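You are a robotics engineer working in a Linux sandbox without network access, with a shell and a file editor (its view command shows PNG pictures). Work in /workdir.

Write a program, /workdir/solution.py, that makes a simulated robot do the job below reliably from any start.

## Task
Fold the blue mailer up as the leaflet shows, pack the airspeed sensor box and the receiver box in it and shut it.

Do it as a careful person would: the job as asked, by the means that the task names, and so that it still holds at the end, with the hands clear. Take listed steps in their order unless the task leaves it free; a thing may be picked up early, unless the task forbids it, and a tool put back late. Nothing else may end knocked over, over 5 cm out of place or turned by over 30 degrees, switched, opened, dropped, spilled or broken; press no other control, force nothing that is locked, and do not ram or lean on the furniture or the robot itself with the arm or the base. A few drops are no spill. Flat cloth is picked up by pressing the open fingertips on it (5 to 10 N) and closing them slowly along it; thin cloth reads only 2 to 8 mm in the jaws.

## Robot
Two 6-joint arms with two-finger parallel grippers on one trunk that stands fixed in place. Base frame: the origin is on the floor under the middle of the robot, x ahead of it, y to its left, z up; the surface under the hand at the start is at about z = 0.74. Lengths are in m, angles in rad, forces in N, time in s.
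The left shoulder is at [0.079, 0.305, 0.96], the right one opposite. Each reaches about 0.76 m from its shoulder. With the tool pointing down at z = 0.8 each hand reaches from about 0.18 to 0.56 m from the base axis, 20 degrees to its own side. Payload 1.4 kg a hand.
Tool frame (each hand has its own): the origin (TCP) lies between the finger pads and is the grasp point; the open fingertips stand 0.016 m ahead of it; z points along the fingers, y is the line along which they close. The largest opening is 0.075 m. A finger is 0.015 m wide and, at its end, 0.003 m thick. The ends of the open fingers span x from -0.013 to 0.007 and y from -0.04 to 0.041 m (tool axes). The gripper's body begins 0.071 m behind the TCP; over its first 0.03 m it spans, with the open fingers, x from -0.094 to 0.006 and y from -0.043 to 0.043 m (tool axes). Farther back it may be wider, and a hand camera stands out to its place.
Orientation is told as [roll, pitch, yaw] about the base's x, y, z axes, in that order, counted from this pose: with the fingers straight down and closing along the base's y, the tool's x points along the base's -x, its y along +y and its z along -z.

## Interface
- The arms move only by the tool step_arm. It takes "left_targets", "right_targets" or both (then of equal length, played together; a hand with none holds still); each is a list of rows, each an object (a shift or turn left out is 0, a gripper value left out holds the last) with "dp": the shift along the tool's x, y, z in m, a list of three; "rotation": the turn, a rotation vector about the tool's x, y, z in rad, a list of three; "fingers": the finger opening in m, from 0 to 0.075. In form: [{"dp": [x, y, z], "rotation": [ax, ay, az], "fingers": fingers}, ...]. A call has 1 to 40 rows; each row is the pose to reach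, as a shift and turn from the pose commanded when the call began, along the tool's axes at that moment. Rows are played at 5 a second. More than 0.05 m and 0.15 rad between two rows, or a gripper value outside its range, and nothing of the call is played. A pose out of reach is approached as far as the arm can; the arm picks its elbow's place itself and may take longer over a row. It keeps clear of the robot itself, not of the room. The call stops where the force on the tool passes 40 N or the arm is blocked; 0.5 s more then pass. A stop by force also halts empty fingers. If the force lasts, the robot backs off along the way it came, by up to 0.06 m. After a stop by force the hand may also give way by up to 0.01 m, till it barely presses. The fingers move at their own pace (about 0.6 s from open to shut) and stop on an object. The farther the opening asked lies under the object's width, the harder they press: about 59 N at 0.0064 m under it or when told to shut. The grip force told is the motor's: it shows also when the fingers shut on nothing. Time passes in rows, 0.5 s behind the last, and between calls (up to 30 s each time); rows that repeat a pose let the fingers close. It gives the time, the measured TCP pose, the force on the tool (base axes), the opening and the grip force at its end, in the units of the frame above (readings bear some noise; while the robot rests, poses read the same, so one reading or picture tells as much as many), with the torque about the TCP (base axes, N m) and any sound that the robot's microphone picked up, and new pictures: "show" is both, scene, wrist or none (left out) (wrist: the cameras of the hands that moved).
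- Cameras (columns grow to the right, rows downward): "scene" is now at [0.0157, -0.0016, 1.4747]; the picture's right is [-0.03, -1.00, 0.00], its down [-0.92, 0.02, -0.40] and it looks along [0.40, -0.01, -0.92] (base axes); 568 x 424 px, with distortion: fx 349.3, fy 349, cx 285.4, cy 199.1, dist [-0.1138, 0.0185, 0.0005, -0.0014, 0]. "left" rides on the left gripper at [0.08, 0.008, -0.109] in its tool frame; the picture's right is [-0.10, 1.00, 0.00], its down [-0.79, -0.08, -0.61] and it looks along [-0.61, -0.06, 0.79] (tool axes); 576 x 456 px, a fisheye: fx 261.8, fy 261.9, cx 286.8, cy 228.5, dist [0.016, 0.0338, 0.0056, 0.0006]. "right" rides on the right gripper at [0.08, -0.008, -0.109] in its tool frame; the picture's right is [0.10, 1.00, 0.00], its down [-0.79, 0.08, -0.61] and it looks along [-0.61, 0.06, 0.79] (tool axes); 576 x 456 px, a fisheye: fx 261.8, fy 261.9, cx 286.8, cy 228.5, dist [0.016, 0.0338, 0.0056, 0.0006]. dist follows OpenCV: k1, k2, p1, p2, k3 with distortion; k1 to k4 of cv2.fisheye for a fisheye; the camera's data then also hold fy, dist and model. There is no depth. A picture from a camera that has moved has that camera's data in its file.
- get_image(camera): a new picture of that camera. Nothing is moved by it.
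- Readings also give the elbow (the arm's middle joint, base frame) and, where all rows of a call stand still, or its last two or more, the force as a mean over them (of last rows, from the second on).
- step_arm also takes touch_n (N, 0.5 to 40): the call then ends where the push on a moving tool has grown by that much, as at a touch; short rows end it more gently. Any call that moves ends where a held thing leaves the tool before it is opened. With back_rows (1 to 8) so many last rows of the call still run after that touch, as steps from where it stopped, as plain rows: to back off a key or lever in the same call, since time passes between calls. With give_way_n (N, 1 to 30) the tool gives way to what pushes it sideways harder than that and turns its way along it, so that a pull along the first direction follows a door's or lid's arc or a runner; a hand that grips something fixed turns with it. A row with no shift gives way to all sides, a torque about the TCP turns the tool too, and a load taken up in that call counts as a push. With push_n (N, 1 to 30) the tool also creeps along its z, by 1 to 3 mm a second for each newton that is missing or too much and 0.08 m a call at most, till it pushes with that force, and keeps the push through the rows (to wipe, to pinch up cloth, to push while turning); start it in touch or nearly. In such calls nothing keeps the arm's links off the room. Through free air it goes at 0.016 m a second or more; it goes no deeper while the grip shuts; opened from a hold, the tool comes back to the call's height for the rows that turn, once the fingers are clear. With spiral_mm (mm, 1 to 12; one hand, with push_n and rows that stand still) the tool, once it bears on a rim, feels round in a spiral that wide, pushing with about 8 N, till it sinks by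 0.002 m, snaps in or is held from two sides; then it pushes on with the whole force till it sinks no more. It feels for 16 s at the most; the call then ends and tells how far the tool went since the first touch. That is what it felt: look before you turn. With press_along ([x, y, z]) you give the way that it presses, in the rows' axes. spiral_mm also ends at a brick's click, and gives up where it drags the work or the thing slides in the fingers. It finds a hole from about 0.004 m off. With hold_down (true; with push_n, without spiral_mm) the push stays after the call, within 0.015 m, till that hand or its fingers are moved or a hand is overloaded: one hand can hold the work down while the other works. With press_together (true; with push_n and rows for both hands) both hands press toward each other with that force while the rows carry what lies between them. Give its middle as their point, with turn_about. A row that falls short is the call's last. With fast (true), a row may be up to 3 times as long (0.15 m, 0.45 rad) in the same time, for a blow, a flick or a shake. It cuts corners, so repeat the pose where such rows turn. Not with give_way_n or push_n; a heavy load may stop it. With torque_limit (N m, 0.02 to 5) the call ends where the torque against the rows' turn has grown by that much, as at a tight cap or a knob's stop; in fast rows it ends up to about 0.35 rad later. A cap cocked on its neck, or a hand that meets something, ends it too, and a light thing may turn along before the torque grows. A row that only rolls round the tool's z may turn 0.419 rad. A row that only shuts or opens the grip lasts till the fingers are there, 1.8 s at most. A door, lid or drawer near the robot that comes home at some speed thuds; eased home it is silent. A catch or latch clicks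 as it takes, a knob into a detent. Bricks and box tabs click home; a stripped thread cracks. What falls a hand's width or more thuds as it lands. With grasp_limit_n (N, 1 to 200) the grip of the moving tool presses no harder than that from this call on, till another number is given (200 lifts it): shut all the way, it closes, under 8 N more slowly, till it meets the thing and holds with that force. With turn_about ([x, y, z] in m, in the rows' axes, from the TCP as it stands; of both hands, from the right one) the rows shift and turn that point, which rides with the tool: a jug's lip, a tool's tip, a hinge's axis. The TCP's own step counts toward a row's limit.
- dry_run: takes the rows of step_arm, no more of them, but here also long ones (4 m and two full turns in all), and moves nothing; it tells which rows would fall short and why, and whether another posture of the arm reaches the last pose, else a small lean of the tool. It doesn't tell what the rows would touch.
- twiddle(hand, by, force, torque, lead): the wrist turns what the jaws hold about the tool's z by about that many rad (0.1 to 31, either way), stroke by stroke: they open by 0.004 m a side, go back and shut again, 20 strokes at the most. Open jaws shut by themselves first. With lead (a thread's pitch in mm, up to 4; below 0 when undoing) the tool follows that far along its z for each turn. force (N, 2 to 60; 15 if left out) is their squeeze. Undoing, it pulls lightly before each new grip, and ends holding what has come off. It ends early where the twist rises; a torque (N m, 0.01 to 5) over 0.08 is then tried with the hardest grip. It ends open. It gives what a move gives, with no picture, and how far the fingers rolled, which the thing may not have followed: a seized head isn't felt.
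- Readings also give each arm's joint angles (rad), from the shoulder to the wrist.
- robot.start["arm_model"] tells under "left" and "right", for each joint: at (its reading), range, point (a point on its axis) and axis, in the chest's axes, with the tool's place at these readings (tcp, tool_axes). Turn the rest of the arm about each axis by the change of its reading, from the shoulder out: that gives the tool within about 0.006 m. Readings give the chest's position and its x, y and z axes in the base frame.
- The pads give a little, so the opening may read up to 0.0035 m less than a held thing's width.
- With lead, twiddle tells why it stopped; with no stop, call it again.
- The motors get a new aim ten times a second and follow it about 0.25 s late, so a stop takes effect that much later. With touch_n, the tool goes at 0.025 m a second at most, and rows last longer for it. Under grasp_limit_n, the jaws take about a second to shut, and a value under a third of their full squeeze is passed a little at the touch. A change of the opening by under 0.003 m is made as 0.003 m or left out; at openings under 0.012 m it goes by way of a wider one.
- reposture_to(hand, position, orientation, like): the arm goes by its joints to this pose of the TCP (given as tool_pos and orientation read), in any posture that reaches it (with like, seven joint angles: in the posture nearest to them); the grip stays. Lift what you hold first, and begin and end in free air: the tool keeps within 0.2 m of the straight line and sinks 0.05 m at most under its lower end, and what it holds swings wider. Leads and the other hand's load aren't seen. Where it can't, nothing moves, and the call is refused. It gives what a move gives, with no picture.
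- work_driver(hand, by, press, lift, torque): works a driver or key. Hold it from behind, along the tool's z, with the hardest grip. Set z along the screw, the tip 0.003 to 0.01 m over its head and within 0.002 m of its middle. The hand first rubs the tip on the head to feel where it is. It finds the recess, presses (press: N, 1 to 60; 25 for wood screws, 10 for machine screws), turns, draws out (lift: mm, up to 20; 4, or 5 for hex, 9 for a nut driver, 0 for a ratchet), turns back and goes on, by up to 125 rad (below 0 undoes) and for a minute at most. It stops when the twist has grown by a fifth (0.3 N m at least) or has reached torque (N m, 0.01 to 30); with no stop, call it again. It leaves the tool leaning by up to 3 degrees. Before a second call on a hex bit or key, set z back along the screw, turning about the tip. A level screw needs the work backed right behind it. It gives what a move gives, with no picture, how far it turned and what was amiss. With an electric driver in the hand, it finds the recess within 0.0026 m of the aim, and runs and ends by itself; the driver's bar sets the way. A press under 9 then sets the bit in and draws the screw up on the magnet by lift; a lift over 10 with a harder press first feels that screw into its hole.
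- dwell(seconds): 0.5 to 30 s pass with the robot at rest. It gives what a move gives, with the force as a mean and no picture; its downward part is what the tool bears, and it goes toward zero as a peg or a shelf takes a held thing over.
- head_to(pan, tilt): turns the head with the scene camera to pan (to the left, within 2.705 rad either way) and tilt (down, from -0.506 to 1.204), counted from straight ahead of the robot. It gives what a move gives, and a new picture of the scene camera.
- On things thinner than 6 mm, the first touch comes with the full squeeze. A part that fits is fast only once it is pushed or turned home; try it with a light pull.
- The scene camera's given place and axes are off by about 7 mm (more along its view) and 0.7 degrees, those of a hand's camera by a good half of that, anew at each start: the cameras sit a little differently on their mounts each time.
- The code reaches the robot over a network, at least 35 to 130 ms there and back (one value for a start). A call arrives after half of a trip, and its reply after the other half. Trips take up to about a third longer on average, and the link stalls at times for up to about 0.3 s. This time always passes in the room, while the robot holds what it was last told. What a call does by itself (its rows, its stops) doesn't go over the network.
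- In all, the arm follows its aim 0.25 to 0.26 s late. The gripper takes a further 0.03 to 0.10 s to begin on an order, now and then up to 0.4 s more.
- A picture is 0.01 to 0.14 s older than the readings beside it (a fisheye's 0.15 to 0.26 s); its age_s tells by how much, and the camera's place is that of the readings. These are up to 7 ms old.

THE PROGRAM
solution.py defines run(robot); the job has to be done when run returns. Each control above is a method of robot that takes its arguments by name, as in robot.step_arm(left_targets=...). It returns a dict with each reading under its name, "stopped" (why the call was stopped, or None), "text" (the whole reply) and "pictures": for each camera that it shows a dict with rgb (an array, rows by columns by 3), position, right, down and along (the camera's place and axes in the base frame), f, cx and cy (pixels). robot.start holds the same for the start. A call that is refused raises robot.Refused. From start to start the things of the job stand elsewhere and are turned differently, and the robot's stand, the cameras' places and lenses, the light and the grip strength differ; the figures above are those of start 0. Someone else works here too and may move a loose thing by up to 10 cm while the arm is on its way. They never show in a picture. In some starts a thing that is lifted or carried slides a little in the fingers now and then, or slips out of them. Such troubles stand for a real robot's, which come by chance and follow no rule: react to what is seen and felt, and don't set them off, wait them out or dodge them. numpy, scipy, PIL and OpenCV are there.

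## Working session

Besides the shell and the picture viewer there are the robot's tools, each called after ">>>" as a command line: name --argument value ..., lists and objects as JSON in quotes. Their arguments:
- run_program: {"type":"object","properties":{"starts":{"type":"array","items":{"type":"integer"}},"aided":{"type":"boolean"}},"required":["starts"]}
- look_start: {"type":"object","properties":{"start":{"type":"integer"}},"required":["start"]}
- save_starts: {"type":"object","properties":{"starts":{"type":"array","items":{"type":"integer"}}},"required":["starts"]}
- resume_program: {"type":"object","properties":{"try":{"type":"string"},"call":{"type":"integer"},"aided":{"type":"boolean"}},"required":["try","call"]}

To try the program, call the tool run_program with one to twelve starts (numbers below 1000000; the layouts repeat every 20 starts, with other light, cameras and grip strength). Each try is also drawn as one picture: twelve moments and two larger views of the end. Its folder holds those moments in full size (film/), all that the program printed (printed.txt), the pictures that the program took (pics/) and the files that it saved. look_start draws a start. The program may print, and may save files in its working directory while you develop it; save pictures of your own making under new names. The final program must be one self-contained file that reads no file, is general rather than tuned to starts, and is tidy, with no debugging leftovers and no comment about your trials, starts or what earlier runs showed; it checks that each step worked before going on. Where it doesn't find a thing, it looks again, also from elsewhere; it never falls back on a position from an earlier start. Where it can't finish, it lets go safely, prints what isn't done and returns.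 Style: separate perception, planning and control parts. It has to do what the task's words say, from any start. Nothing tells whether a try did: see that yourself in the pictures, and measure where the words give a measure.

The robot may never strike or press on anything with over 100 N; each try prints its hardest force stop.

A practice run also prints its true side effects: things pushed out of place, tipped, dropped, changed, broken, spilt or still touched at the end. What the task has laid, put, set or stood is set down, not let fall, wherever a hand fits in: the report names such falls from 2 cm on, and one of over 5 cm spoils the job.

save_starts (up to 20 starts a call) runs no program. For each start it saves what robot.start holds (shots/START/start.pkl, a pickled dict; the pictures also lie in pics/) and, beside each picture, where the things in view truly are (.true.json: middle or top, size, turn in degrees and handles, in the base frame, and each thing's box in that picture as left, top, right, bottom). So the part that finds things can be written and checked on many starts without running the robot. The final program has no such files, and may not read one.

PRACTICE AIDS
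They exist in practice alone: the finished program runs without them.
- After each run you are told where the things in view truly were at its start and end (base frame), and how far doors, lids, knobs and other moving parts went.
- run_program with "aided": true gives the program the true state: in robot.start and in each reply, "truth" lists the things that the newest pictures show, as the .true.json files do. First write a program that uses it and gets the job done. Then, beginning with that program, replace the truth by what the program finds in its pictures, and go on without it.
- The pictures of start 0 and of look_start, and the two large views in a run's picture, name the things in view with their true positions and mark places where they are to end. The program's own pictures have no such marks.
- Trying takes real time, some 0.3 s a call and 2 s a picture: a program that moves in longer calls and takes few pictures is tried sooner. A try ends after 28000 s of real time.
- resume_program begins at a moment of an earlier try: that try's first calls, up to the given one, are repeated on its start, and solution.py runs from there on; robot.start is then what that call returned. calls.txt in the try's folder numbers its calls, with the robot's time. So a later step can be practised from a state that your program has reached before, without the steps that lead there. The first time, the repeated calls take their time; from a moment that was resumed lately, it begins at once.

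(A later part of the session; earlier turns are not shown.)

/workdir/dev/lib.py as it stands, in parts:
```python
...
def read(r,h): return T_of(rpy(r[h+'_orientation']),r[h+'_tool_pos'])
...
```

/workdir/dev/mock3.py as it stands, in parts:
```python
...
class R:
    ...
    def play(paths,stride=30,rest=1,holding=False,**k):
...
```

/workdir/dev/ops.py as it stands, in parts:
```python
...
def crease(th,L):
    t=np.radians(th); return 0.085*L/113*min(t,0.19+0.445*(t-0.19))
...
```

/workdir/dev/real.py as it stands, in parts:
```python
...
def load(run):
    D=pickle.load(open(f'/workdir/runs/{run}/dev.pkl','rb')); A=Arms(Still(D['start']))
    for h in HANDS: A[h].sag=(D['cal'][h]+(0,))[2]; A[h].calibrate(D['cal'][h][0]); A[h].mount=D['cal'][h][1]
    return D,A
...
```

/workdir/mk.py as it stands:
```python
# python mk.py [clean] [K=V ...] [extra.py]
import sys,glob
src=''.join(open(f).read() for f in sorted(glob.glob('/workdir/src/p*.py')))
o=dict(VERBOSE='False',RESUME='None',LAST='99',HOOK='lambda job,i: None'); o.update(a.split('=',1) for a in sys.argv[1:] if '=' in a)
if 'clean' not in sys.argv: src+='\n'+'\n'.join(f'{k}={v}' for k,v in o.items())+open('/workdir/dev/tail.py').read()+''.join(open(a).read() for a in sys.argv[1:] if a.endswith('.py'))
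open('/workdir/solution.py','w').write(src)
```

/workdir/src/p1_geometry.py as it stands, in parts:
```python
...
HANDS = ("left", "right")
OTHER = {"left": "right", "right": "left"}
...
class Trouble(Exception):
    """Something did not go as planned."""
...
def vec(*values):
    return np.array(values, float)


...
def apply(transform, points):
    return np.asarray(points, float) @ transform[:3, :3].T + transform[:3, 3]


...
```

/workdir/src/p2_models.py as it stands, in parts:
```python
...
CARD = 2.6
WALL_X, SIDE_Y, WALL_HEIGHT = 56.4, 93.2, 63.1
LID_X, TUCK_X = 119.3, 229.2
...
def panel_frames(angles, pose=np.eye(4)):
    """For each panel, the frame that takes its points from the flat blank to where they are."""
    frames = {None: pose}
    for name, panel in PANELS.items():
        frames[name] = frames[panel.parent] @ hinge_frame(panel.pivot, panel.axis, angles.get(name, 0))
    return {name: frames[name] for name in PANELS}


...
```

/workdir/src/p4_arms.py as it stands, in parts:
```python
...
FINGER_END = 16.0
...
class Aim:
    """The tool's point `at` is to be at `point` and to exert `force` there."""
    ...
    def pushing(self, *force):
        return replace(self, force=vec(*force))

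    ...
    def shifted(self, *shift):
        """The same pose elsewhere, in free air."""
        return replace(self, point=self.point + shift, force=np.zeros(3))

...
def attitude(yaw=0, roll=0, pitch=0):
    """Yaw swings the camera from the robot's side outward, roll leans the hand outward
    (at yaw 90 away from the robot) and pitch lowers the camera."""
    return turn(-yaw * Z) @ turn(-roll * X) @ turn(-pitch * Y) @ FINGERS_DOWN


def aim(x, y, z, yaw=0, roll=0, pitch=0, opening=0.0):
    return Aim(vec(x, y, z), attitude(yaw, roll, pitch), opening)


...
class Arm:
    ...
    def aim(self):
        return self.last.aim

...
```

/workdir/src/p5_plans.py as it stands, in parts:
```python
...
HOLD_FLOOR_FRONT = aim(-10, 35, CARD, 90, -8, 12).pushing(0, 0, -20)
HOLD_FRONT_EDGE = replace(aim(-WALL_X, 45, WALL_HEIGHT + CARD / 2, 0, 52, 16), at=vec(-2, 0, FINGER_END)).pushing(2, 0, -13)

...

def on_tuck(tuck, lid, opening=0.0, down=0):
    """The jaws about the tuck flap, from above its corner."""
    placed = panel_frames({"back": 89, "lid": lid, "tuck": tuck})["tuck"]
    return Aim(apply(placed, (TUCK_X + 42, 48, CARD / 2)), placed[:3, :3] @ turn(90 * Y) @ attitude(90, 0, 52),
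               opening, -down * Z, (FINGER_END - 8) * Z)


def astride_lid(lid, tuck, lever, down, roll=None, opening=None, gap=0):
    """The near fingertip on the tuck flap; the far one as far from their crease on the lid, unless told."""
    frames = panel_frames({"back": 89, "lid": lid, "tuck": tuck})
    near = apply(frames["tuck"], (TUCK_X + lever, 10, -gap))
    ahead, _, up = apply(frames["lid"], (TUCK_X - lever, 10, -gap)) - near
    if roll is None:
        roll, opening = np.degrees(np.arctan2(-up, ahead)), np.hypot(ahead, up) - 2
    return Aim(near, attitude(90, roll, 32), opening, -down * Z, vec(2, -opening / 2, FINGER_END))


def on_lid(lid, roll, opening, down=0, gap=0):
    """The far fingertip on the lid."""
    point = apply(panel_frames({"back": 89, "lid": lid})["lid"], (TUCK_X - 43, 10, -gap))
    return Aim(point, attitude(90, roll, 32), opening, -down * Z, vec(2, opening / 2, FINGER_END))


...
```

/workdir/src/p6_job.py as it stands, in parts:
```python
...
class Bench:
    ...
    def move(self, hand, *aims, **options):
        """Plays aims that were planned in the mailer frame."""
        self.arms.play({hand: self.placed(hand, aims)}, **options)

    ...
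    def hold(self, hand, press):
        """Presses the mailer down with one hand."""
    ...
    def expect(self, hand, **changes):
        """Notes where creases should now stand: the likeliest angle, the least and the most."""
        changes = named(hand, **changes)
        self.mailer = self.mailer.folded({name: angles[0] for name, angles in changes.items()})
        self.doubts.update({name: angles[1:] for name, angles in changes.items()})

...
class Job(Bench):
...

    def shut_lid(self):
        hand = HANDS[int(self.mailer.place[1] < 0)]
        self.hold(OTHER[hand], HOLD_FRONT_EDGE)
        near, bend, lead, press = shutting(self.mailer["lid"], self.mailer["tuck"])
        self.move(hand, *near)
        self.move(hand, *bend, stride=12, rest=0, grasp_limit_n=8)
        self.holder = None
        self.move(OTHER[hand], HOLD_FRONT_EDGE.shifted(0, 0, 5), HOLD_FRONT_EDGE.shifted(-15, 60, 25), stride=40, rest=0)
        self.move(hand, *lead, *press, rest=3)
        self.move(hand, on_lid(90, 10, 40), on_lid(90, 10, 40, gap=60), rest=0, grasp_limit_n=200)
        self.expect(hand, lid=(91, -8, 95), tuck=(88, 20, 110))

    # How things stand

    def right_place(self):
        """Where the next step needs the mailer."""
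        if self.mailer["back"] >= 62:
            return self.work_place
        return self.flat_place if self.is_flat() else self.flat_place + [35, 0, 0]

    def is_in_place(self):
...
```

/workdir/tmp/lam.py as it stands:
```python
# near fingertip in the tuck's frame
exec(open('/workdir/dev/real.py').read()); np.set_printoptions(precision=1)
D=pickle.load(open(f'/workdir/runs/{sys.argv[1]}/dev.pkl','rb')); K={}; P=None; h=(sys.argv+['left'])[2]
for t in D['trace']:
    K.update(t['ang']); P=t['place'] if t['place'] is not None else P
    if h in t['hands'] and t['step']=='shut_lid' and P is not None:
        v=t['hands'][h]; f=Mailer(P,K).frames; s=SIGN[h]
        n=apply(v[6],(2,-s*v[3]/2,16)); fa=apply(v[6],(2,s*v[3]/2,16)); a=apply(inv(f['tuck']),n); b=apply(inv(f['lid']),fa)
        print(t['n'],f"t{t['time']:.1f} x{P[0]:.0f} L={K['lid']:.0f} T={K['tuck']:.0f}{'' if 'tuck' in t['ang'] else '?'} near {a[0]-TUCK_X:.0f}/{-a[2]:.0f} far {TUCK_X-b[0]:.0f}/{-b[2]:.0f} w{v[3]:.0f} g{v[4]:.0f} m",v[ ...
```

>>> resume_program --try "101_start16" --call 410 --aided true

```text
start 16: the program ran to its end; ended at 923 s after 24 calls; force stops 0; side effects: spares lid is still touched; picture: runs/102_start16/film.png
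truly, at the start (base frame, m): blue mailer middle [0.33, 0.063, 0.741], turned -112.0 degrees; airspeed sensor box middle [0.54, 0.311, 0.749], turned 151.0 degrees; blue mailer inside top [0.334, 0.061, 0.743], turned -112.0 degrees; receiver box middle [0.476, -0.178, 0.749], turned 22.0 degrees; clamp bar middle [0.387, -0.465, 0.746], turned -90.0 degrees; blue mailer left front ear middle [0.293, 0.202, 0.741], turned to -0.0 degrees (shut 90.0, open 0.0); blue mailer left wall top middle [0.39, 0.211, 0.741], turned to 0.0 degrees (shut 90.0, open 0.0); peg strip middle [0.387, -0.615, 0.749], turned -90.0 degrees; blue mailer left outer wall middle [0.377, 0.179, 0.741], turned to -0.0 degrees (shut 90.0, open 0.0); blue mailer left inner wall middle [0.403, 0.243, 0.741], turned to 0.0 degrees (shut 90.0, open 0.0); battery pack middle [0.407, -0.315, 0.75], turned -86.0 degrees; blue mailer front wall middle [0.249, 0.096, 0.741], turned to 0.0 degrees (shut 90.0, open 0.0); blue mailer left back ear middle [0.454, 0.137, 0.741], turned to 0.0 degrees (shut 90.0, open 0.0); autopilot middle [0.512, -0.315, 0.748], turned -180.0 degrees; blue mailer back wall middle [0.412, 0.03, 0.741], turned to -0.0 degrees (shut 90.0, open 0.0); trailing edge strip middle [0.417, 0.462, 0.76], turned 0.0 degrees
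truly, at the end (base frame, m): blue mailer middle [0.446, 0.063, 0.741], turned -89.0 degrees; airspeed sensor box middle [0.444, 0.095, 0.752], turned -179.0 degrees; blue mailer inside top [0.45, 0.063, 0.743], turned -89.0 degrees; receiver box middle [0.441, 0.031, 0.752], turned 1.0 degrees; blue mailer tuck flap middle [0.384, 0.062, 0.856], turned to 53.9 degrees (shut 90.0, open 0.0); blue mailer lid middle [0.456, 0.063, 0.835], turned to 55.0 degrees (shut 90.0, open 0.0); blue mailer left lid wing middle [0.441, 0.143, 0.816], turned to 95.9 degrees (shut 90.0, open 0.0); blue mailer front wall middle [0.39, 0.062, 0.773], turned to 90.9 degrees (shut 90.0, open 0.0); blue mailer left wall top middle [0.445, 0.153, 0.805], turned to 79.4 degrees (shut 90.0, open 0.0); blue mailer right lid wing middle [0.444, -0.015, 0.816], turned to 98.7 degrees (shut 90.0, open 0.0); blue mailer right outer wall middle [0.447, -0.03, 0.773], turned to 89.6 degrees (shut 90.0, open 0.0); blue mailer right inner wall middle [0.447, -0.023, 0.775], turned to 98.6 degrees (shut 90.0, open 0.0); blue mailer left inner wall middle [0.445, 0.149, 0.775], turned to 99.8 degrees (shut 90.0, open 0.0); blue mailer left outer wall middle [0.445, 0.157, 0.773], turned to 89.7 degrees (shut 90.0, open 0.0); blue mailer back wall middle [0.502, 0.064, 0.773], turned to 91.2 degrees (shut 90.0, open 0.0); battery pack middle [0.407, -0.315, 0.75], turned -86.0 degrees
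truly, parts that move: blue mailer left front ear turns from 90 (shut) to 0 (open) degrees: -0 at the start, -0 to -0 on the way, -0 at the end; blue mailer left wall top turns from 90 (shut) to 0 (open) degrees: 0 at the start, 0 to 79.5 on the way, 79.4 at the end; blue mailer left outer wall turns from 90 (shut) to 0 (open) degrees: -0 at the start, -0 to 89.7 on the way, 89.7 at the end; blue mailer left inner wall turns from 90 (shut) to 0 (open) degrees: 0 at the start, 0 to 99.8 on the way, 99.8 at the end; blue mailer front wall turns from 90 (shut) to 0 (open) degrees: 0 at the start, 0 to 91.2 on the way, 90.9 at the end; blue mailer left back ear turns from 90 (shut) to 0 (open) degrees: 0 at the start, 0 to 0 on the way, 0 at the end; blue mailer back wall turns from 90 (shut) to 0 (open) degrees: -0 at the start, -0 to 91.2 on the way, 91.2 at the end; blue mailer right wall top turns from 90 (shut) to 0 (open) degrees: 80.6 at the start, 80.6 to 80.7 on the way, 80.7 at the end
  !! 426 ['stopped in row 5 (left hand): the held thing left the tool; the commanded pose is now the measured one']
shut_lid @410 (422 64 1) 
FAILED 434 Trouble('x')
```

```bash
cd /workdir && python tmp/lam.py 102_start16
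```

```text
416 t897.8 x421 L=1 T=39 near 51/6 far -51/38 w66 g0 m [ 0.  -0.9] F [-0.   0.1]
418 t899.3 x421 L=10 T=48 near 48/5 far -31/33 w66 g0 m [5.5 2.3] F [-0.7 -0.9]
419 t900.3 x421 L=14 T=54 near 46/4 far -19/29 w66 g0 m [7.1 2.3] F [-0.8 -1.3]
420 t901.2 x421 L=18 T=66 near 45/3 far -3/22 w66 g0 m [6.4 3.8] F [-0.2 -2.2]
421 t902.2 x421 L=23 T=80 near 43/2 far 20/16 w66 g0 m [1.7 2.2] F [ 0.9 -2.4]
422 t903.2 x421 L=23 T=100 near 43/1 far 37/14 w66 g1 m [1.6 3.4] F [ 1.3 -2.8]
423 t904.4 x422 L=23 T=116 near 46/-0 far 44/3 w53 g8 m [3.8 2.9] F [ 2.1 -3.2]
424 t906.7 x423 L=36 T=116 near 43/-1 far 42/3 w49 g6 m [4.7 5.3] F [ 2.6 -3.6]
425 t908.8 x427 L=50 T=115 near 38/-1 far 38/3 w45 g3 m [7.5 7.5] F [ 2.9 -3.3]
427 t912.3 x449 L=59 T=106 near 38/0 far 25/3 w44 g1 m [19.8 15.5] F [ 0.8 -1.8]
428 t913.7 x449 L=59 T=101 near 36/3 far 26/0 w44 g2 m [15.1 16.2] F [-1.6 -3.3]
429 t915.5 x449 L=75 T=67 near 25/12 far 24/2 w51 g1 m [5.9 0.9] F [-1.1 -1.4]
431 t918.8 x448 L=82 T=62 near 11/21 far 25/3 w50 g1 m [ 6.8 -1.2] F [-1.1 -1.1]
432 t920.1 x447 L=85 T=56 near 3/18 far 22/3 w40 g0 m [3.  4.4] F [-0.1 -4.4]
433 t921.0 x447 L=86 T=54 near 4/17 far 23/2 w40 g0 m [3.2 5.1] F [-0.1 -7.7]
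434 t922.6 x446 L=55 T=54 near 29/18 far 4/3 w40 g1 m [2.5 0.3] F [-0.3 -0.1]
```

```bash
cd /workdir && grep -h "held" runs/09*/printed.txt runs/08[5-9]*/printed.txt 2>/dev/null | head -20; for r in runs/09* runs/10*; do echo $r $(grep -c held $r/printed.txt) $(grep -h shut_lid $r/printed.txt | head -1); done; tail -12 runs/102_start16/calls.txt | cut -c1-260
```

```text
  !! 420 ['stopped in row 2 (left hand): the held thing left the tool; the commanded pose is now the measured one']
  !! 425 ['stopped in row 2 (left hand): the held thing left the tool; the commanded pose is now the measured one']
  !! 415 ['stopped in row 12 (left hand): the held thing left the tool; the commanded pose is now the measured one']
  !! 310 ['stopped in row 15 (right hand): the held thing left the tool; the commanded pose is now the measured one']
  !! 372 ['stopped in row 24 (left hand): the held thing left the tool; the commanded pose is now the measured one']
  !! 225 ['stopped in row 1 (left hand): the held thing left the tool; the commanded pose is now the measured one']
  !! 311 ['stopped in row 3 (left hand): the held thing left the tool; the commanded pose is now the measured one']
  !! 314 ['stopped in row 2 (left hand): the held thing left the tool; the commanded pose is now the measured one']
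runs/090_start13 0 shut_lid @425 (412 -28 2) L=91 T=85
runs/090_start16 0 shut_lid @410 (498 51 -2) L=36 T=58
runs/090_start18 0 shut_lid @408 (415 -30 2) L=91 T=85
runs/090_start9 0 shut_lid @415 (417 -32 -1) L=87 T=86
runs/091_start9 0
runs/092_start9 0
runs/093_start16 2 shut_lid @410 (434 62 2) L=91 T=88
runs/094_start16 0 shut_lid @410
runs/095_start16 1 shut_lid @410
runs/096_start16 0 shut_lid @410
runs/097_start16 0 shut_lid @410
runs/098_start16 0 shut_lid @410 (420 63 0) L=1 T=39
runs/099_start16 0 shut_lid @410 (421 64 1)
runs/100_start16 0 shut_lid @410 (421 64 1)
runs/101_start16 0 shut_lid @410 (422 64 1)
runs/102_start16 1 shut_lid @410 (422 64 1)
423 904.4 s step_arm
424 906.7 s step_arm
425 908.8 s step_arm
426 911.2 s step_arm
427 912.3 s step_arm
428 913.7 s step_arm
429 915.5 s step_arm
430 917.6 s step_arm
431 918.8 s step_arm
432 920.1 s step_arm
433 921.0 s step_arm
434 922.6 s step_arm
```

```bash
cd /workdir && cat > tmp/e1.py <<'EOF'
import sys; sys.path.insert(0,'/workdir/dev')
import re
p='/workdir/src/p5_plans.py'; s=open(p).read()
a=s.index('def astride_lid('); b=s.index('def on_lid(')
s=s[:a]+'''def against_tuck(lid, tuck, lever, push=0.0, drag=0.0, roll=0.0, gap=0):
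    """The near fingertip of the open jaws on the tuck flap, pushing on it and dragging towards its end."""
    placed = panel_frames({"back": 89, "lid": lid, "tuck": tuck})["tuck"]
    return Aim(apply(placed, (TUCK_X + lever, 10, -gap)), attitude(90, roll, 32), 64,
               placed[:3, :3] @ vec(drag, 0, push), vec(2, -32, FINGER_END))


def astride_lid(lid, lever, down):
    """The fingertips on the lid and on the tuck flap, which lies on the wings, both as far from their crease."""
    near = against_tuck(lid, TUCK_STOP, lever).point
    ahead, _, up = on_lid(lid, 0, 0, lever=lever).point - near
    opening = np.hypot(ahead, up) + 1
    return Aim(near, attitude(90, np.degrees(np.arctan2(-up, ahead)), 32), opening, -down * Z, vec(2, -opening / 2, FINGER_END))


'''+'''def on_lid(lid, roll, opening, down=0, gap=0, lever=43):
    """The far fingertip on the lid."""
    point = apply(panel_frames({"back": 89, "lid": lid})["lid"], (TUCK_X - lever, 10, -gap))
    return Aim(point, attitude(90, roll, 32), opening, -down * Z, vec(2, opening / 2, FINGER_END))


def bending_tuck(first_lid, first_tuck):
    """Aims to the tuck flap, and aims that bend it till it lies on the wings.

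    The lid is let lean forward early, lest the finger slide towards the crease.
    """
    start = against_tuck(first_lid, first_tuck, 51, roll=-6 - first_lid / 2, gap=10)
    bend = [against_tuck(max(lid, first_lid + lid / 3), tuck, *values) for lid, tuck, *values in (
        (19, 50, 51, 0.7, -0.4, -3), (23, 62, 50, 1.2, -0.7, 0), (25, 80, 49, 1.8, -0.7, 3),
        (26, 98, 48, 2.2, -0.3, 5), (27, TUCK_STOP, 47, 3.2, 0.4, 5)) if tuck > first_tuck + 6]
    lean = against_tuck(max(11, first_lid + 5), first_tuck + 2, 51, 0.35, -0.2, -5)
    return [aim(-50, 90, 245, 90, -20, 35, 64), start.shifted(-10, 10, 20), start], [lean] + bend


def shutting(first_lid):
    """Aims that take the fold between the fingers, lead the tuck flap in behind the front wall and press the lid home."""
    lid = max(28, first_lid + 10)
    take = [astride_lid(lid, 45, 2.5).pushing(ahead, 0, -2.5) for ahead in (1.5, 1, 0.5)]
    lead = [astride_lid(*values) for values in ((45, 44, 2), (57, 43, 2), (67, 42, 2)) if values[0] > lid + 5]
    press = [on_lid(*values) for values in (
        (69, -25, 48, 2), (72, -10, 52, 2), (79, 5, 52, 2), (88, 10, 40, 3), (90, 10, 40, 6))]
    return take + lead + press
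'''
s=s.replace('def on_tuck(','TUCK_STOP = 116.0    # where the tuck flap meets the edges of the folded wings\n\n\ndef on_tuck(')
open(p,'w').write(s)
p='/workdir/src/p6_job.py'; s=open(p).read()
a=s.index('    def shut_lid('); b=s.index('    # How things stand')
s=s[:a]+'''    def shut_lid(self):
        hand, lid = HANDS[int(self.mailer.place[1] < 0)], self.mailer["lid"]
        self.hold(OTHER[hand], HOLD_FRONT_EDGE)
        near, bend = bending_tuck(lid, self.mailer["tuck"])
        self.move(hand, *near)
        self.move(hand, *bend, stride=12, rest=1)
        self.holder, leave = None, [HOLD_FRONT_EDGE.shifted(0, 0, 4), HOLD_FRONT_EDGE.shifted(-30, 60, 25)]
        self.arms.play({hand: self.placed(hand, shutting(lid)), OTHER[hand]: self.placed(OTHER[hand], leave)}, rest=3, grasp_limit_n=8)
        self.move(hand, on_lid(90, 10, 40), on_lid(90, 10, 40, gap=60), rest=0, grasp_limit_n=200)
        self.expect(hand, lid=(91, -8, 95), tuck=(88, 20, 110))

'''+s[b:]
s=s.replace("aim(-WALL_X, 45, WALL_HEIGHT + CARD / 2, 0, 52, 16), at=vec(-2, 0, FINGER_END)).pushing(2, 0, -13)","XX")
open(p,'w').write(s)
p='/workdir/src/p5_plans.py'; s=open(p).read()
s=s.replace(".pushing(2, 0, -13)",".pushing(1.5, 0, -11.5)")
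open(p,'w').write(s)
EOF
python tmp/e1.py && python mk.py "RESUME=('090_start16',410)" && echo ok
```

```text
ok
```

>>> resume_program --try "101_start16" --call 410 --aided true

```text
start 16: the program ran to its end; ended at 1023 s after 81 calls; force stops 0; side effects: none; picture: runs/103_start16/film.png
truly, at the start (base frame, m): blue mailer middle [0.33, 0.063, 0.741], turned -112.0 degrees; airspeed sensor box middle [0.54, 0.311, 0.749], turned 151.0 degrees; blue mailer inside top [0.334, 0.061, 0.743], turned -112.0 degrees; receiver box middle [0.476, -0.178, 0.749], turned 22.0 degrees; clamp bar middle [0.387, -0.465, 0.746], turned -90.0 degrees; blue mailer left front ear middle [0.293, 0.202, 0.741], turned to -0.0 degrees (shut 90.0, open 0.0); blue mailer left wall top middle [0.39, 0.211, 0.741], turned to 0.0 degrees (shut 90.0, open 0.0); peg strip middle [0.387, -0.615, 0.749], turned -90.0 degrees; blue mailer left outer wall middle [0.377, 0.179, 0.741], turned to -0.0 degrees (shut 90.0, open 0.0); blue mailer left inner wall middle [0.403, 0.243, 0.741], turned to 0.0 degrees (shut 90.0, open 0.0); battery pack middle [0.407, -0.315, 0.75], turned -86.0 degrees; blue mailer front wall middle [0.249, 0.096, 0.741], turned to 0.0 degrees (shut 90.0, open 0.0); blue mailer left back ear middle [0.454, 0.137, 0.741], turned to 0.0 degrees (shut 90.0, open 0.0); autopilot middle [0.512, -0.315, 0.748], turned -180.0 degrees; blue mailer back wall middle [0.412, 0.03, 0.741], turned to -0.0 degrees (shut 90.0, open 0.0); trailing edge strip middle [0.417, 0.462, 0.76], turned 0.0 degrees
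truly, at the end (base frame, m): blue mailer middle [0.438, 0.227, 0.741], turned -26.0 degrees; airspeed sensor box middle [0.411, 0.256, 0.752], turned -116.0 degrees; receiver box middle [0.477, 0.231, 0.752], turned 63.0 degrees; blue mailer left lid wing middle [0.37, 0.27, 0.841], turned to 95.5 degrees (shut 90.0, open 0.0); blue mailer left wall top middle [0.356, 0.266, 0.805], turned to 79.5 degrees (shut 90.0, open 0.0); blue mailer tuck flap middle [0.426, 0.203, 0.896], turned to 67.6 degrees (shut 90.0, open 0.0); blue mailer left outer wall middle [0.353, 0.267, 0.773], turned to 89.7 degrees (shut 90.0, open 0.0); blue mailer left inner wall middle [0.36, 0.264, 0.775], turned to 99.8 degrees (shut 90.0, open 0.0); blue mailer lid middle [0.45, 0.253, 0.852], turned to 30.0 degrees (shut 90.0, open 0.0); blue mailer back wall middle [0.462, 0.278, 0.773], turned to 89.9 degrees (shut 90.0, open 0.0); blue mailer front wall middle [0.413, 0.176, 0.773], turned to 90.5 degrees (shut 90.0, open 0.0); blue mailer right lid wing middle [0.512, 0.201, 0.841], turned to 98.4 degrees (shut 90.0, open 0.0); blue mailer right wall top middle [0.519, 0.188, 0.805], turned to 80.7 degrees (shut 90.0, open 0.0); trailing edge strip middle [0.417, 0.462, 0.76], turned 0.0 degrees; blue mailer right outer wall middle [0.522, 0.186, 0.773], turned to 89.6 degrees (shut 90.0, open 0.0); leading edge strip middle [0.417, 0.525, 0.765], turned 0.0 degrees
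truly, parts that move: blue mailer left front ear turns from 90 (shut) to 0 (open) degrees: -0 at the start, -0 to -0 on the way, -0 at the end; blue mailer left wall top turns from 90 (shut) to 0 (open) degrees: 0 at the start, 0 to 79.5 on the way, 79.5 at the end; blue mailer left outer wall turns from 90 (shut) to 0 (open) degrees: -0 at the start, -0 to 89.7 on the way, 89.7 at the end; blue mailer left inner wall turns from 90 (shut) to 0 (open) degrees: 0 at the start, 0 to 99.8 on the way, 99.8 at the end; blue mailer front wall turns from 90 (shut) to 0 (open) degrees: 0 at the start, 0 to 91 on the way, 90.5 at the end; blue mailer left back ear turns from 90 (shut) to 0 (open) degrees: 0 at the start, 0 to 89.5 on the way, 89.5 at the end; blue mailer back wall turns from 90 (shut) to 0 (open) degrees: -0 at the start, -0 to 91.1 on the way, 89.9 at the end; blue mailer right wall top turns from 90 (shut) to 0 (open) degrees: 80.6 at the start, 80.6 to 80.7 on the way, 80.7 at the end
shut_lid @410 (401 137 67) L=28 T=68
shift mailer: the mailer has moved
shift_mailer @426 (384 176 66) lW=96 L=27 rW=98 T=68
shift mailer: the mailer does not keep its place
shift_mailer @440 (415 231 66) lW=96 L=28 rW=98 T=68
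shift mailer: a place is out of the right arm's reach
shift_mailer @458 (417 230 66) lW=96 L=28 rW=98 T=68
shift mailer: a place is out of the right arm's reach
shift_mailer @463 (437 229 64) lW=96 L=30 rW=98 T=68
shift mailer: a place is out of the right arm's reach
shift_mailer @471 (438 228 64) lW=96 L=30 rW=98 T=68
shift mailer: a place is out of the right arm's reach
shift_mailer @476 (438 228 64) lW=96 L=30 rW=98 T=68
shift mailer: a place is out of the right arm's reach
shift_mailer @481 (438 228 64) lW=96 L=30 rW=98 T=68
shift mailer: a place is out of the right arm's reach
shift_mailer @486 (438 228 64) lW=96 L=30 rW=98 T=68
shift_mailer @491 
FAILED 491 Trouble('shift mailer does not succeed')
```

```bash
cd /workdir && python tmp/lam.py 103_start16
```

```text
416 t897.7 x421 L=1 T=39 near 51/6 far -50/37 w65 g0 m [ 0.3 -0.8] F [-0.   0.1]
417 t901.3 x421 L=20 T=116 near 47/0 far 48/14 w65 g2 m [2.4 5.8] F [ 2.1 -4. ]
418 t906.7 x434 L=61 T=116 near 17/-32 far 86/29 w61 g13 m [61.  35.1] F [-6.7 -8.9]
419 t908.7 x387 L=9 T=116 near 58/-3 far 41/1 w55 g56 m [14.1  6.4] F [-1.6 -0.9]
420 t911.9 x351 L=18 T=84 near 46/-15 far 43/16 w75 g0 m [2.2 0.5] F [-0.3  0.2]
421 t914.9 x429 L=23 T=66 near -74/3 far 92/90 w75 g0 m [ 0.3 -0.5] F [-0.  0.]
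424 t918.0 x400 L=28 T=68 near -24/-20 far 70/68 w75 g0 m [ 0.5 -0.9] F [-0.1  0.3]
```

```bash
cd /workdir && ls runs/103_start16/film; cat runs/103_start16/printed.txt | head -5; python - <<'EOF'
import pickle,numpy as np
exec(open('/workdir/dev/real.py').read().split('def load')[0])
D=pickle.load(open('/workdir/runs/103_start16/dev.pkl','rb'))
np.set_printoptions(precision=1,suppress=True)
for t in D['trace'][:12]:
    print(t['n'],round(t['time'],1),t['place'],t['tilt'],{k:v for k,v in t['ang'].items() if k in('lid','tuck','front','back')},{h:(v[0],v[1],round(v[3]),v[4]) for h,v in t['hands'].items()})
EOF
```

```text
00_886s.png
01_886s.png
02_934s.png
03_934s.png
04_934s.png
05_934s.png
06_984s.png
07_984s.png
08_984s.png
09_984s.png
10_1023s.png
11_1023s.png
shut_lid @410 (401 137 67) L=28 T=68
shift mailer: the mailer has moved
shift_mailer @426 (384 176 66) lW=96 L=27 rW=98 T=68
shift mailer: the mailer does not keep its place
shift_mailer @440 (415 231 66) lW=96 L=28 rW=98 T=68
411 888.6 [420.7  63.6   1.1] 0 {'tuck': 39.2, 'front': 89.5, 'lid': 1.4, 'back': 91.1} {'right': (array([319.7,  16.8, 174.4]), array([ 0.1, -0.1, -0.4]), 0, 43.6)}
412 890.1 [420.7  63.6   1.1] 0 {'tuck': 39.2, 'lid': 1.4, 'front': 89.5, 'back': 91.1} {'right': (array([364.7,  17.8, 164.4]), array([ 1. , -0.2,  0.9]), 0, 43.9)}
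414 891.5 [420.7  63.6   1.1] 0 {'front': 89.5, 'lid': 1.4, 'back': 91.1, 'tuck': 39.2} {'right': (array([366. ,  18.1,  89.4]), array([-0.5, -0.9,  0. ]), 0, 43.4)}
415 894.1 [420.9  63.6   0.9] 0 {'front': 90.8, 'lid': 1.4, 'back': 91.1, 'tuck': 39.2} {'right': (array([366. ,  18.1,  66.4]), array([-1.9, -2.3, -3.2]), 0, 43.5)}
416 897.7 [420.9  63.6   0.9] 0 {'tuck': 39.2, 'front': 90.9, 'lid': 1.4, 'back': 90.9} {'left': (array([443.4,  74.6, 217.6]), array([ 0.3,  2.2, -0.8]), 65, 0.0)}
417 901.3 [421.1  63.6   0.8] 0 {'tuck': 115.5, 'lid': 20.5, 'front': 91.0, 'back': 91.1} {'left': (array([400.7,  73.8, 126.7]), array([2.4, 0.4, 5.8]), 65, 1.5)}
418 906.7 [433.5  61.    1.7] 32 {'tuck': 115.5, 'lid': 61.1, 'front': 90.7, 'back': 90.0} {'left': (array([412. ,  74. ,  66.7]), array([61. , -5.1, 35.1]), 61, 12.6), 'right': (array([337.2, -42.5,  89.4]), array([-1.4, -1.8, -1.2]), 0, 44.0)}
419 908.7 [386.7  62.9   1.2] 1 {'tuck': 115.7, 'lid': 8.6, 'back': 90.0, 'front': 90.6} {'left': (array([413. ,  74. , 126.6]), array([14.1, -1.7,  6.4]), 55, 55.7)}
420 911.9 [351.3 192.3  32.7] 7 {'tuck': 83.8, 'lid': 18.2, 'back': 89.5, 'front': 90.6} {'left': (array([348.3, 227.8, 140. ]), array([ 2.2, -1.2,  0.5]), 75, 0.0), 'right': (array([ 354.8, -102.2,  140. ]), array([-0.4, -0.6, -0.7]), 75, 0.0)}
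421 914.9 [428.6 148.9  57.7] 53 {'tuck': 66.2, 'lid': 22.6, 'front': 90.6, 'back': 89.5} {'left': (array([469.8, 255.2, 142. ]), array([ 0.3,  1.6, -0.5]), 75, 0.0), 'right': (array([ 477.3, -124.8,  142. ]), array([ 0.7, -1. ,  1.2]), 75, 0.0)}
424 918.0 [399.6 137.6  66.7] 0 {'lid': 28.0, 'tuck': 68.1, 'back': 89.9, 'front': 90.6} {'left': (array([348.3, 227.8, 140. ]), array([ 0.5,  2. , -0.9]), 75, 0.1), 'right': (array([ 354.8, -102.2,  140. ]), array([ 0.1, -0.4, -0.7]), 75, 0.0)}
427 929.0 [399.6 137.7  66.8] 0 {'tuck': 68.1, 'front': 90.6, 'lid': 28.0, 'back': 90.0} {'left': (array([298.7, 365.8, 190. ]), array([ 0.4,  1.4, -1. ]), 75, 0.0)}
```

```bash
cd /workdir && cat > tmp/e1.py <<'EOF'
import sys; sys.path.insert(0,'/workdir/dev')
p='/workdir/src/p5_plans.py'; s=open(p).read()
s=s.replace("astride_lid(lid, 45, 2.5).pushing(ahead, 0, -2.5) for ahead in (1.5, 1, 0.5)","astride_lid(lid, 44, 2).pushing(ahead, 0, -2) for ahead in (1.5, 1, 0.5)")
s=s.replace("lid = max(28, first_lid + 10)","lid = max(26, first_lid + 10)")
s=s.replace("((45, 44, 2), (57, 43, 2), (67, 42, 2))","((45, 42.5, 2), (57, 41, 2), (67, 40, 2))")
s=s.replace("(69, -25, 48, 2), (72, -10, 52, 2), (79, 5, 52, 2), (88, 10, 40, 3), (90, 10, 40, 6))","(69, -25, 46, 2), (72, -10, 52, 2), (79, 5, 56, 2), (88, 10, 60, 3), (90, 10, 60, 6))")
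s=s.replace("(27, TUCK_STOP, 47, 3.2, 0.4, 5)","(25, TUCK_STOP, 46, 3, 0.2, 5)").replace("(26, 98, 48, 2.2, -0.3, 5)","(25, 98, 48, 2.2, -0.3, 5)")
open(p,'w').write(s)
p='/workdir/src/p6_job.py'; s=open(p).read()
s=s.replace("self.placed(OTHER[hand], leave)}, rest=3, grasp_limit_n=8)\n        self.move(hand, on_lid(90, 10, 40), on_lid(90, 10, 40, gap=60), rest=0, grasp_limit_n=200)",
"self.placed(OTHER[hand], leave)}, rest=3)\n        if norm(self.arms[hand].miss) > 25:\n            raise Trouble(\"the lid does not go down\")\n        self.move(hand, on_lid(90, 10, 60), on_lid(90, 10, 60, gap=60), rest=0)")
open(p,'w').write(s)
EOF
python tmp/e1.py && python mk.py "RESUME=('090_start16',410)" LAST=1 && echo ok
```

```text
ok
```

>>> resume_program --try "101_start16" --call 410 --aided true

```text
start 16: the program ran to its end; ended at 920 s after 19 calls; force stops 0; side effects: none; picture: runs/104_start16/film.png
truly, at the start (base frame, m): blue mailer middle [0.33, 0.063, 0.741], turned -112.0 degrees; airspeed sensor box middle [0.54, 0.311, 0.749], turned 151.0 degrees; blue mailer inside top [0.334, 0.061, 0.743], turned -112.0 degrees; receiver box middle [0.476, -0.178, 0.749], turned 22.0 degrees; clamp bar middle [0.387, -0.465, 0.746], turned -90.0 degrees; blue mailer left front ear middle [0.293, 0.202, 0.741], turned to -0.0 degrees (shut 90.0, open 0.0); blue mailer left wall top middle [0.39, 0.211, 0.741], turned to 0.0 degrees (shut 90.0, open 0.0); peg strip middle [0.387, -0.615, 0.749], turned -90.0 degrees; blue mailer left outer wall middle [0.377, 0.179, 0.741], turned to -0.0 degrees (shut 90.0, open 0.0); blue mailer left inner wall middle [0.403, 0.243, 0.741], turned to 0.0 degrees (shut 90.0, open 0.0); battery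 pack middle [0.407, -0.315, 0.75], turned -86.0 degrees; blue mailer front wall middle [0.249, 0.096, 0.741], turned to 0.0 degrees (shut 90.0, open 0.0); blue mailer left back ear middle [0.454, 0.137, 0.741], turned to 0.0 degrees (shut 90.0, open 0.0); autopilot middle [0.512, -0.315, 0.748], turned -180.0 degrees; blue mailer back wall middle [0.412, 0.03, 0.741], turned to -0.0 degrees (shut 90.0, open 0.0); trailing edge strip middle [0.417, 0.462, 0.76], turned 0.0 degrees
truly, at the end (base frame, m): blue mailer right wall top middle [0.433, -0.03, 0.805], turned to 80.7 degrees (shut 90.0, open 0.0); blue mailer left wall top middle [0.431, 0.151, 0.805], turned to 79.5 degrees (shut 90.0, open 0.0); blue mailer right outer wall middle [0.433, -0.033, 0.773], turned to 89.6 degrees (shut 90.0, open 0.0); blue mailer left outer wall middle [0.431, 0.154, 0.773], turned to 89.7 degrees (shut 90.0, open 0.0); blue mailer right inner wall middle [0.433, -0.026, 0.775], turned to 98.6 degrees (shut 90.0, open 0.0); blue mailer left inner wall middle [0.431, 0.147, 0.775], turned to 99.8 degrees (shut 90.0, open 0.0); blue mailer lid middle [0.432, 0.06, 0.802], turned to 91.2 degrees (shut 90.0, open 0.0); blue mailer front wall middle [0.375, 0.06, 0.773], turned to 89.2 degrees (shut 90.0, open 0.0); battery pack middle [0.407, -0.315, 0.75], turned -86.0 degrees; trailing edge strip middle [0.417, 0.462, 0.76], turned 0.0 degrees; autopilot middle [0.512, -0.315, 0.748], turned -180.0 degrees; leading edge strip middle [0.417, 0.525, 0.765], turned 0.0 degrees; satellite antenna middle [0.602, -0.315, 0.773], turned -90.0 degrees; strip holder middle [0.417, 0.53, 0.75], turned -90.0 degrees; antenna holder middle [0.602, -0.315, 0.75], turned -90.0 degrees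; spruce stringer middle [0.417, 0.572, 0.758], turned 0.0 degrees
truly, parts that move: blue mailer left front ear turns from 90 (shut) to 0 (open) degrees: -0 at the start, -0 to -0 on the way, -0 at the end; blue mailer left wall top turns from 90 (shut) to 0 (open) degrees: 0 at the start, 0 to 79.5 on the way, 79.5 at the end; blue mailer left outer wall turns from 90 (shut) to 0 (open) degrees: -0 at the start, -0 to 89.7 on the way, 89.7 at the end; blue mailer left inner wall turns from 90 (shut) to 0 (open) degrees: 0 at the start, 0 to 99.8 on the way, 99.8 at the end; blue mailer front wall turns from 90 (shut) to 0 (open) degrees: 0 at the start, 0 to 90.9 on the way, 89.2 at the end; blue mailer left back ear turns from 90 (shut) to 0 (open) degrees: 0 at the start, 0 to 0 on the way, 0 at the end; blue mailer back wall turns from 90 (shut) to 0 (open) degrees: -0 at the start, -0 to 91.2 on the way, 91.2 at the end; blue mailer right wall top turns from 90 (shut) to 0 (open) degrees: 80.6 at the start, 80.6 to 80.7 on the way, 80.7 at the end
  !! 418 ['stopped in row 12 (left hand): the held thing left the tool; the commanded pose is now the measured one']
shut_lid @410 (431 63 1) L=91 T=85
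```

```bash
cd /workdir && python tmp/lam.py 104_start16
```

```text
416 t897.6 x421 L=1 T=39 near 50/5 far -49/36 w65 g0 m [-0.1 -1.7] F [-0.   0.3]
417 t901.2 x421 L=21 T=116 near 41/0 far 46/19 w65 g1 m [2.5 6.1] F [ 1.9 -4. ]
419 t907.8 x431 L=91 T=88 near -15/17 far 40/3 w60 g0 m [ 4.6 -1.5] F [-0.8 -5.1]
420 t909.4 x431 L=91 T=88 near -75/22 far 37/61 w60 g0 m [-1.8 -2.7] F [0.1 0.7]
421 t912.6 x431 L=91 T=88 near -85/54 far -4/70 w73 g0 m [-2.8 -1.5] F [0.3 0.2]
424 t917.1 x431 L=91 T=88? near -106/-96 far 96/51 w73 g0 m [ 0.7 -0.6] F [-0.1  0.1]
427 t920.2 x431 L=91 T=88? near -85/50 far 1/71 w73 g0 m [ 1.  -1.2] F [-0.3  0.6]
```

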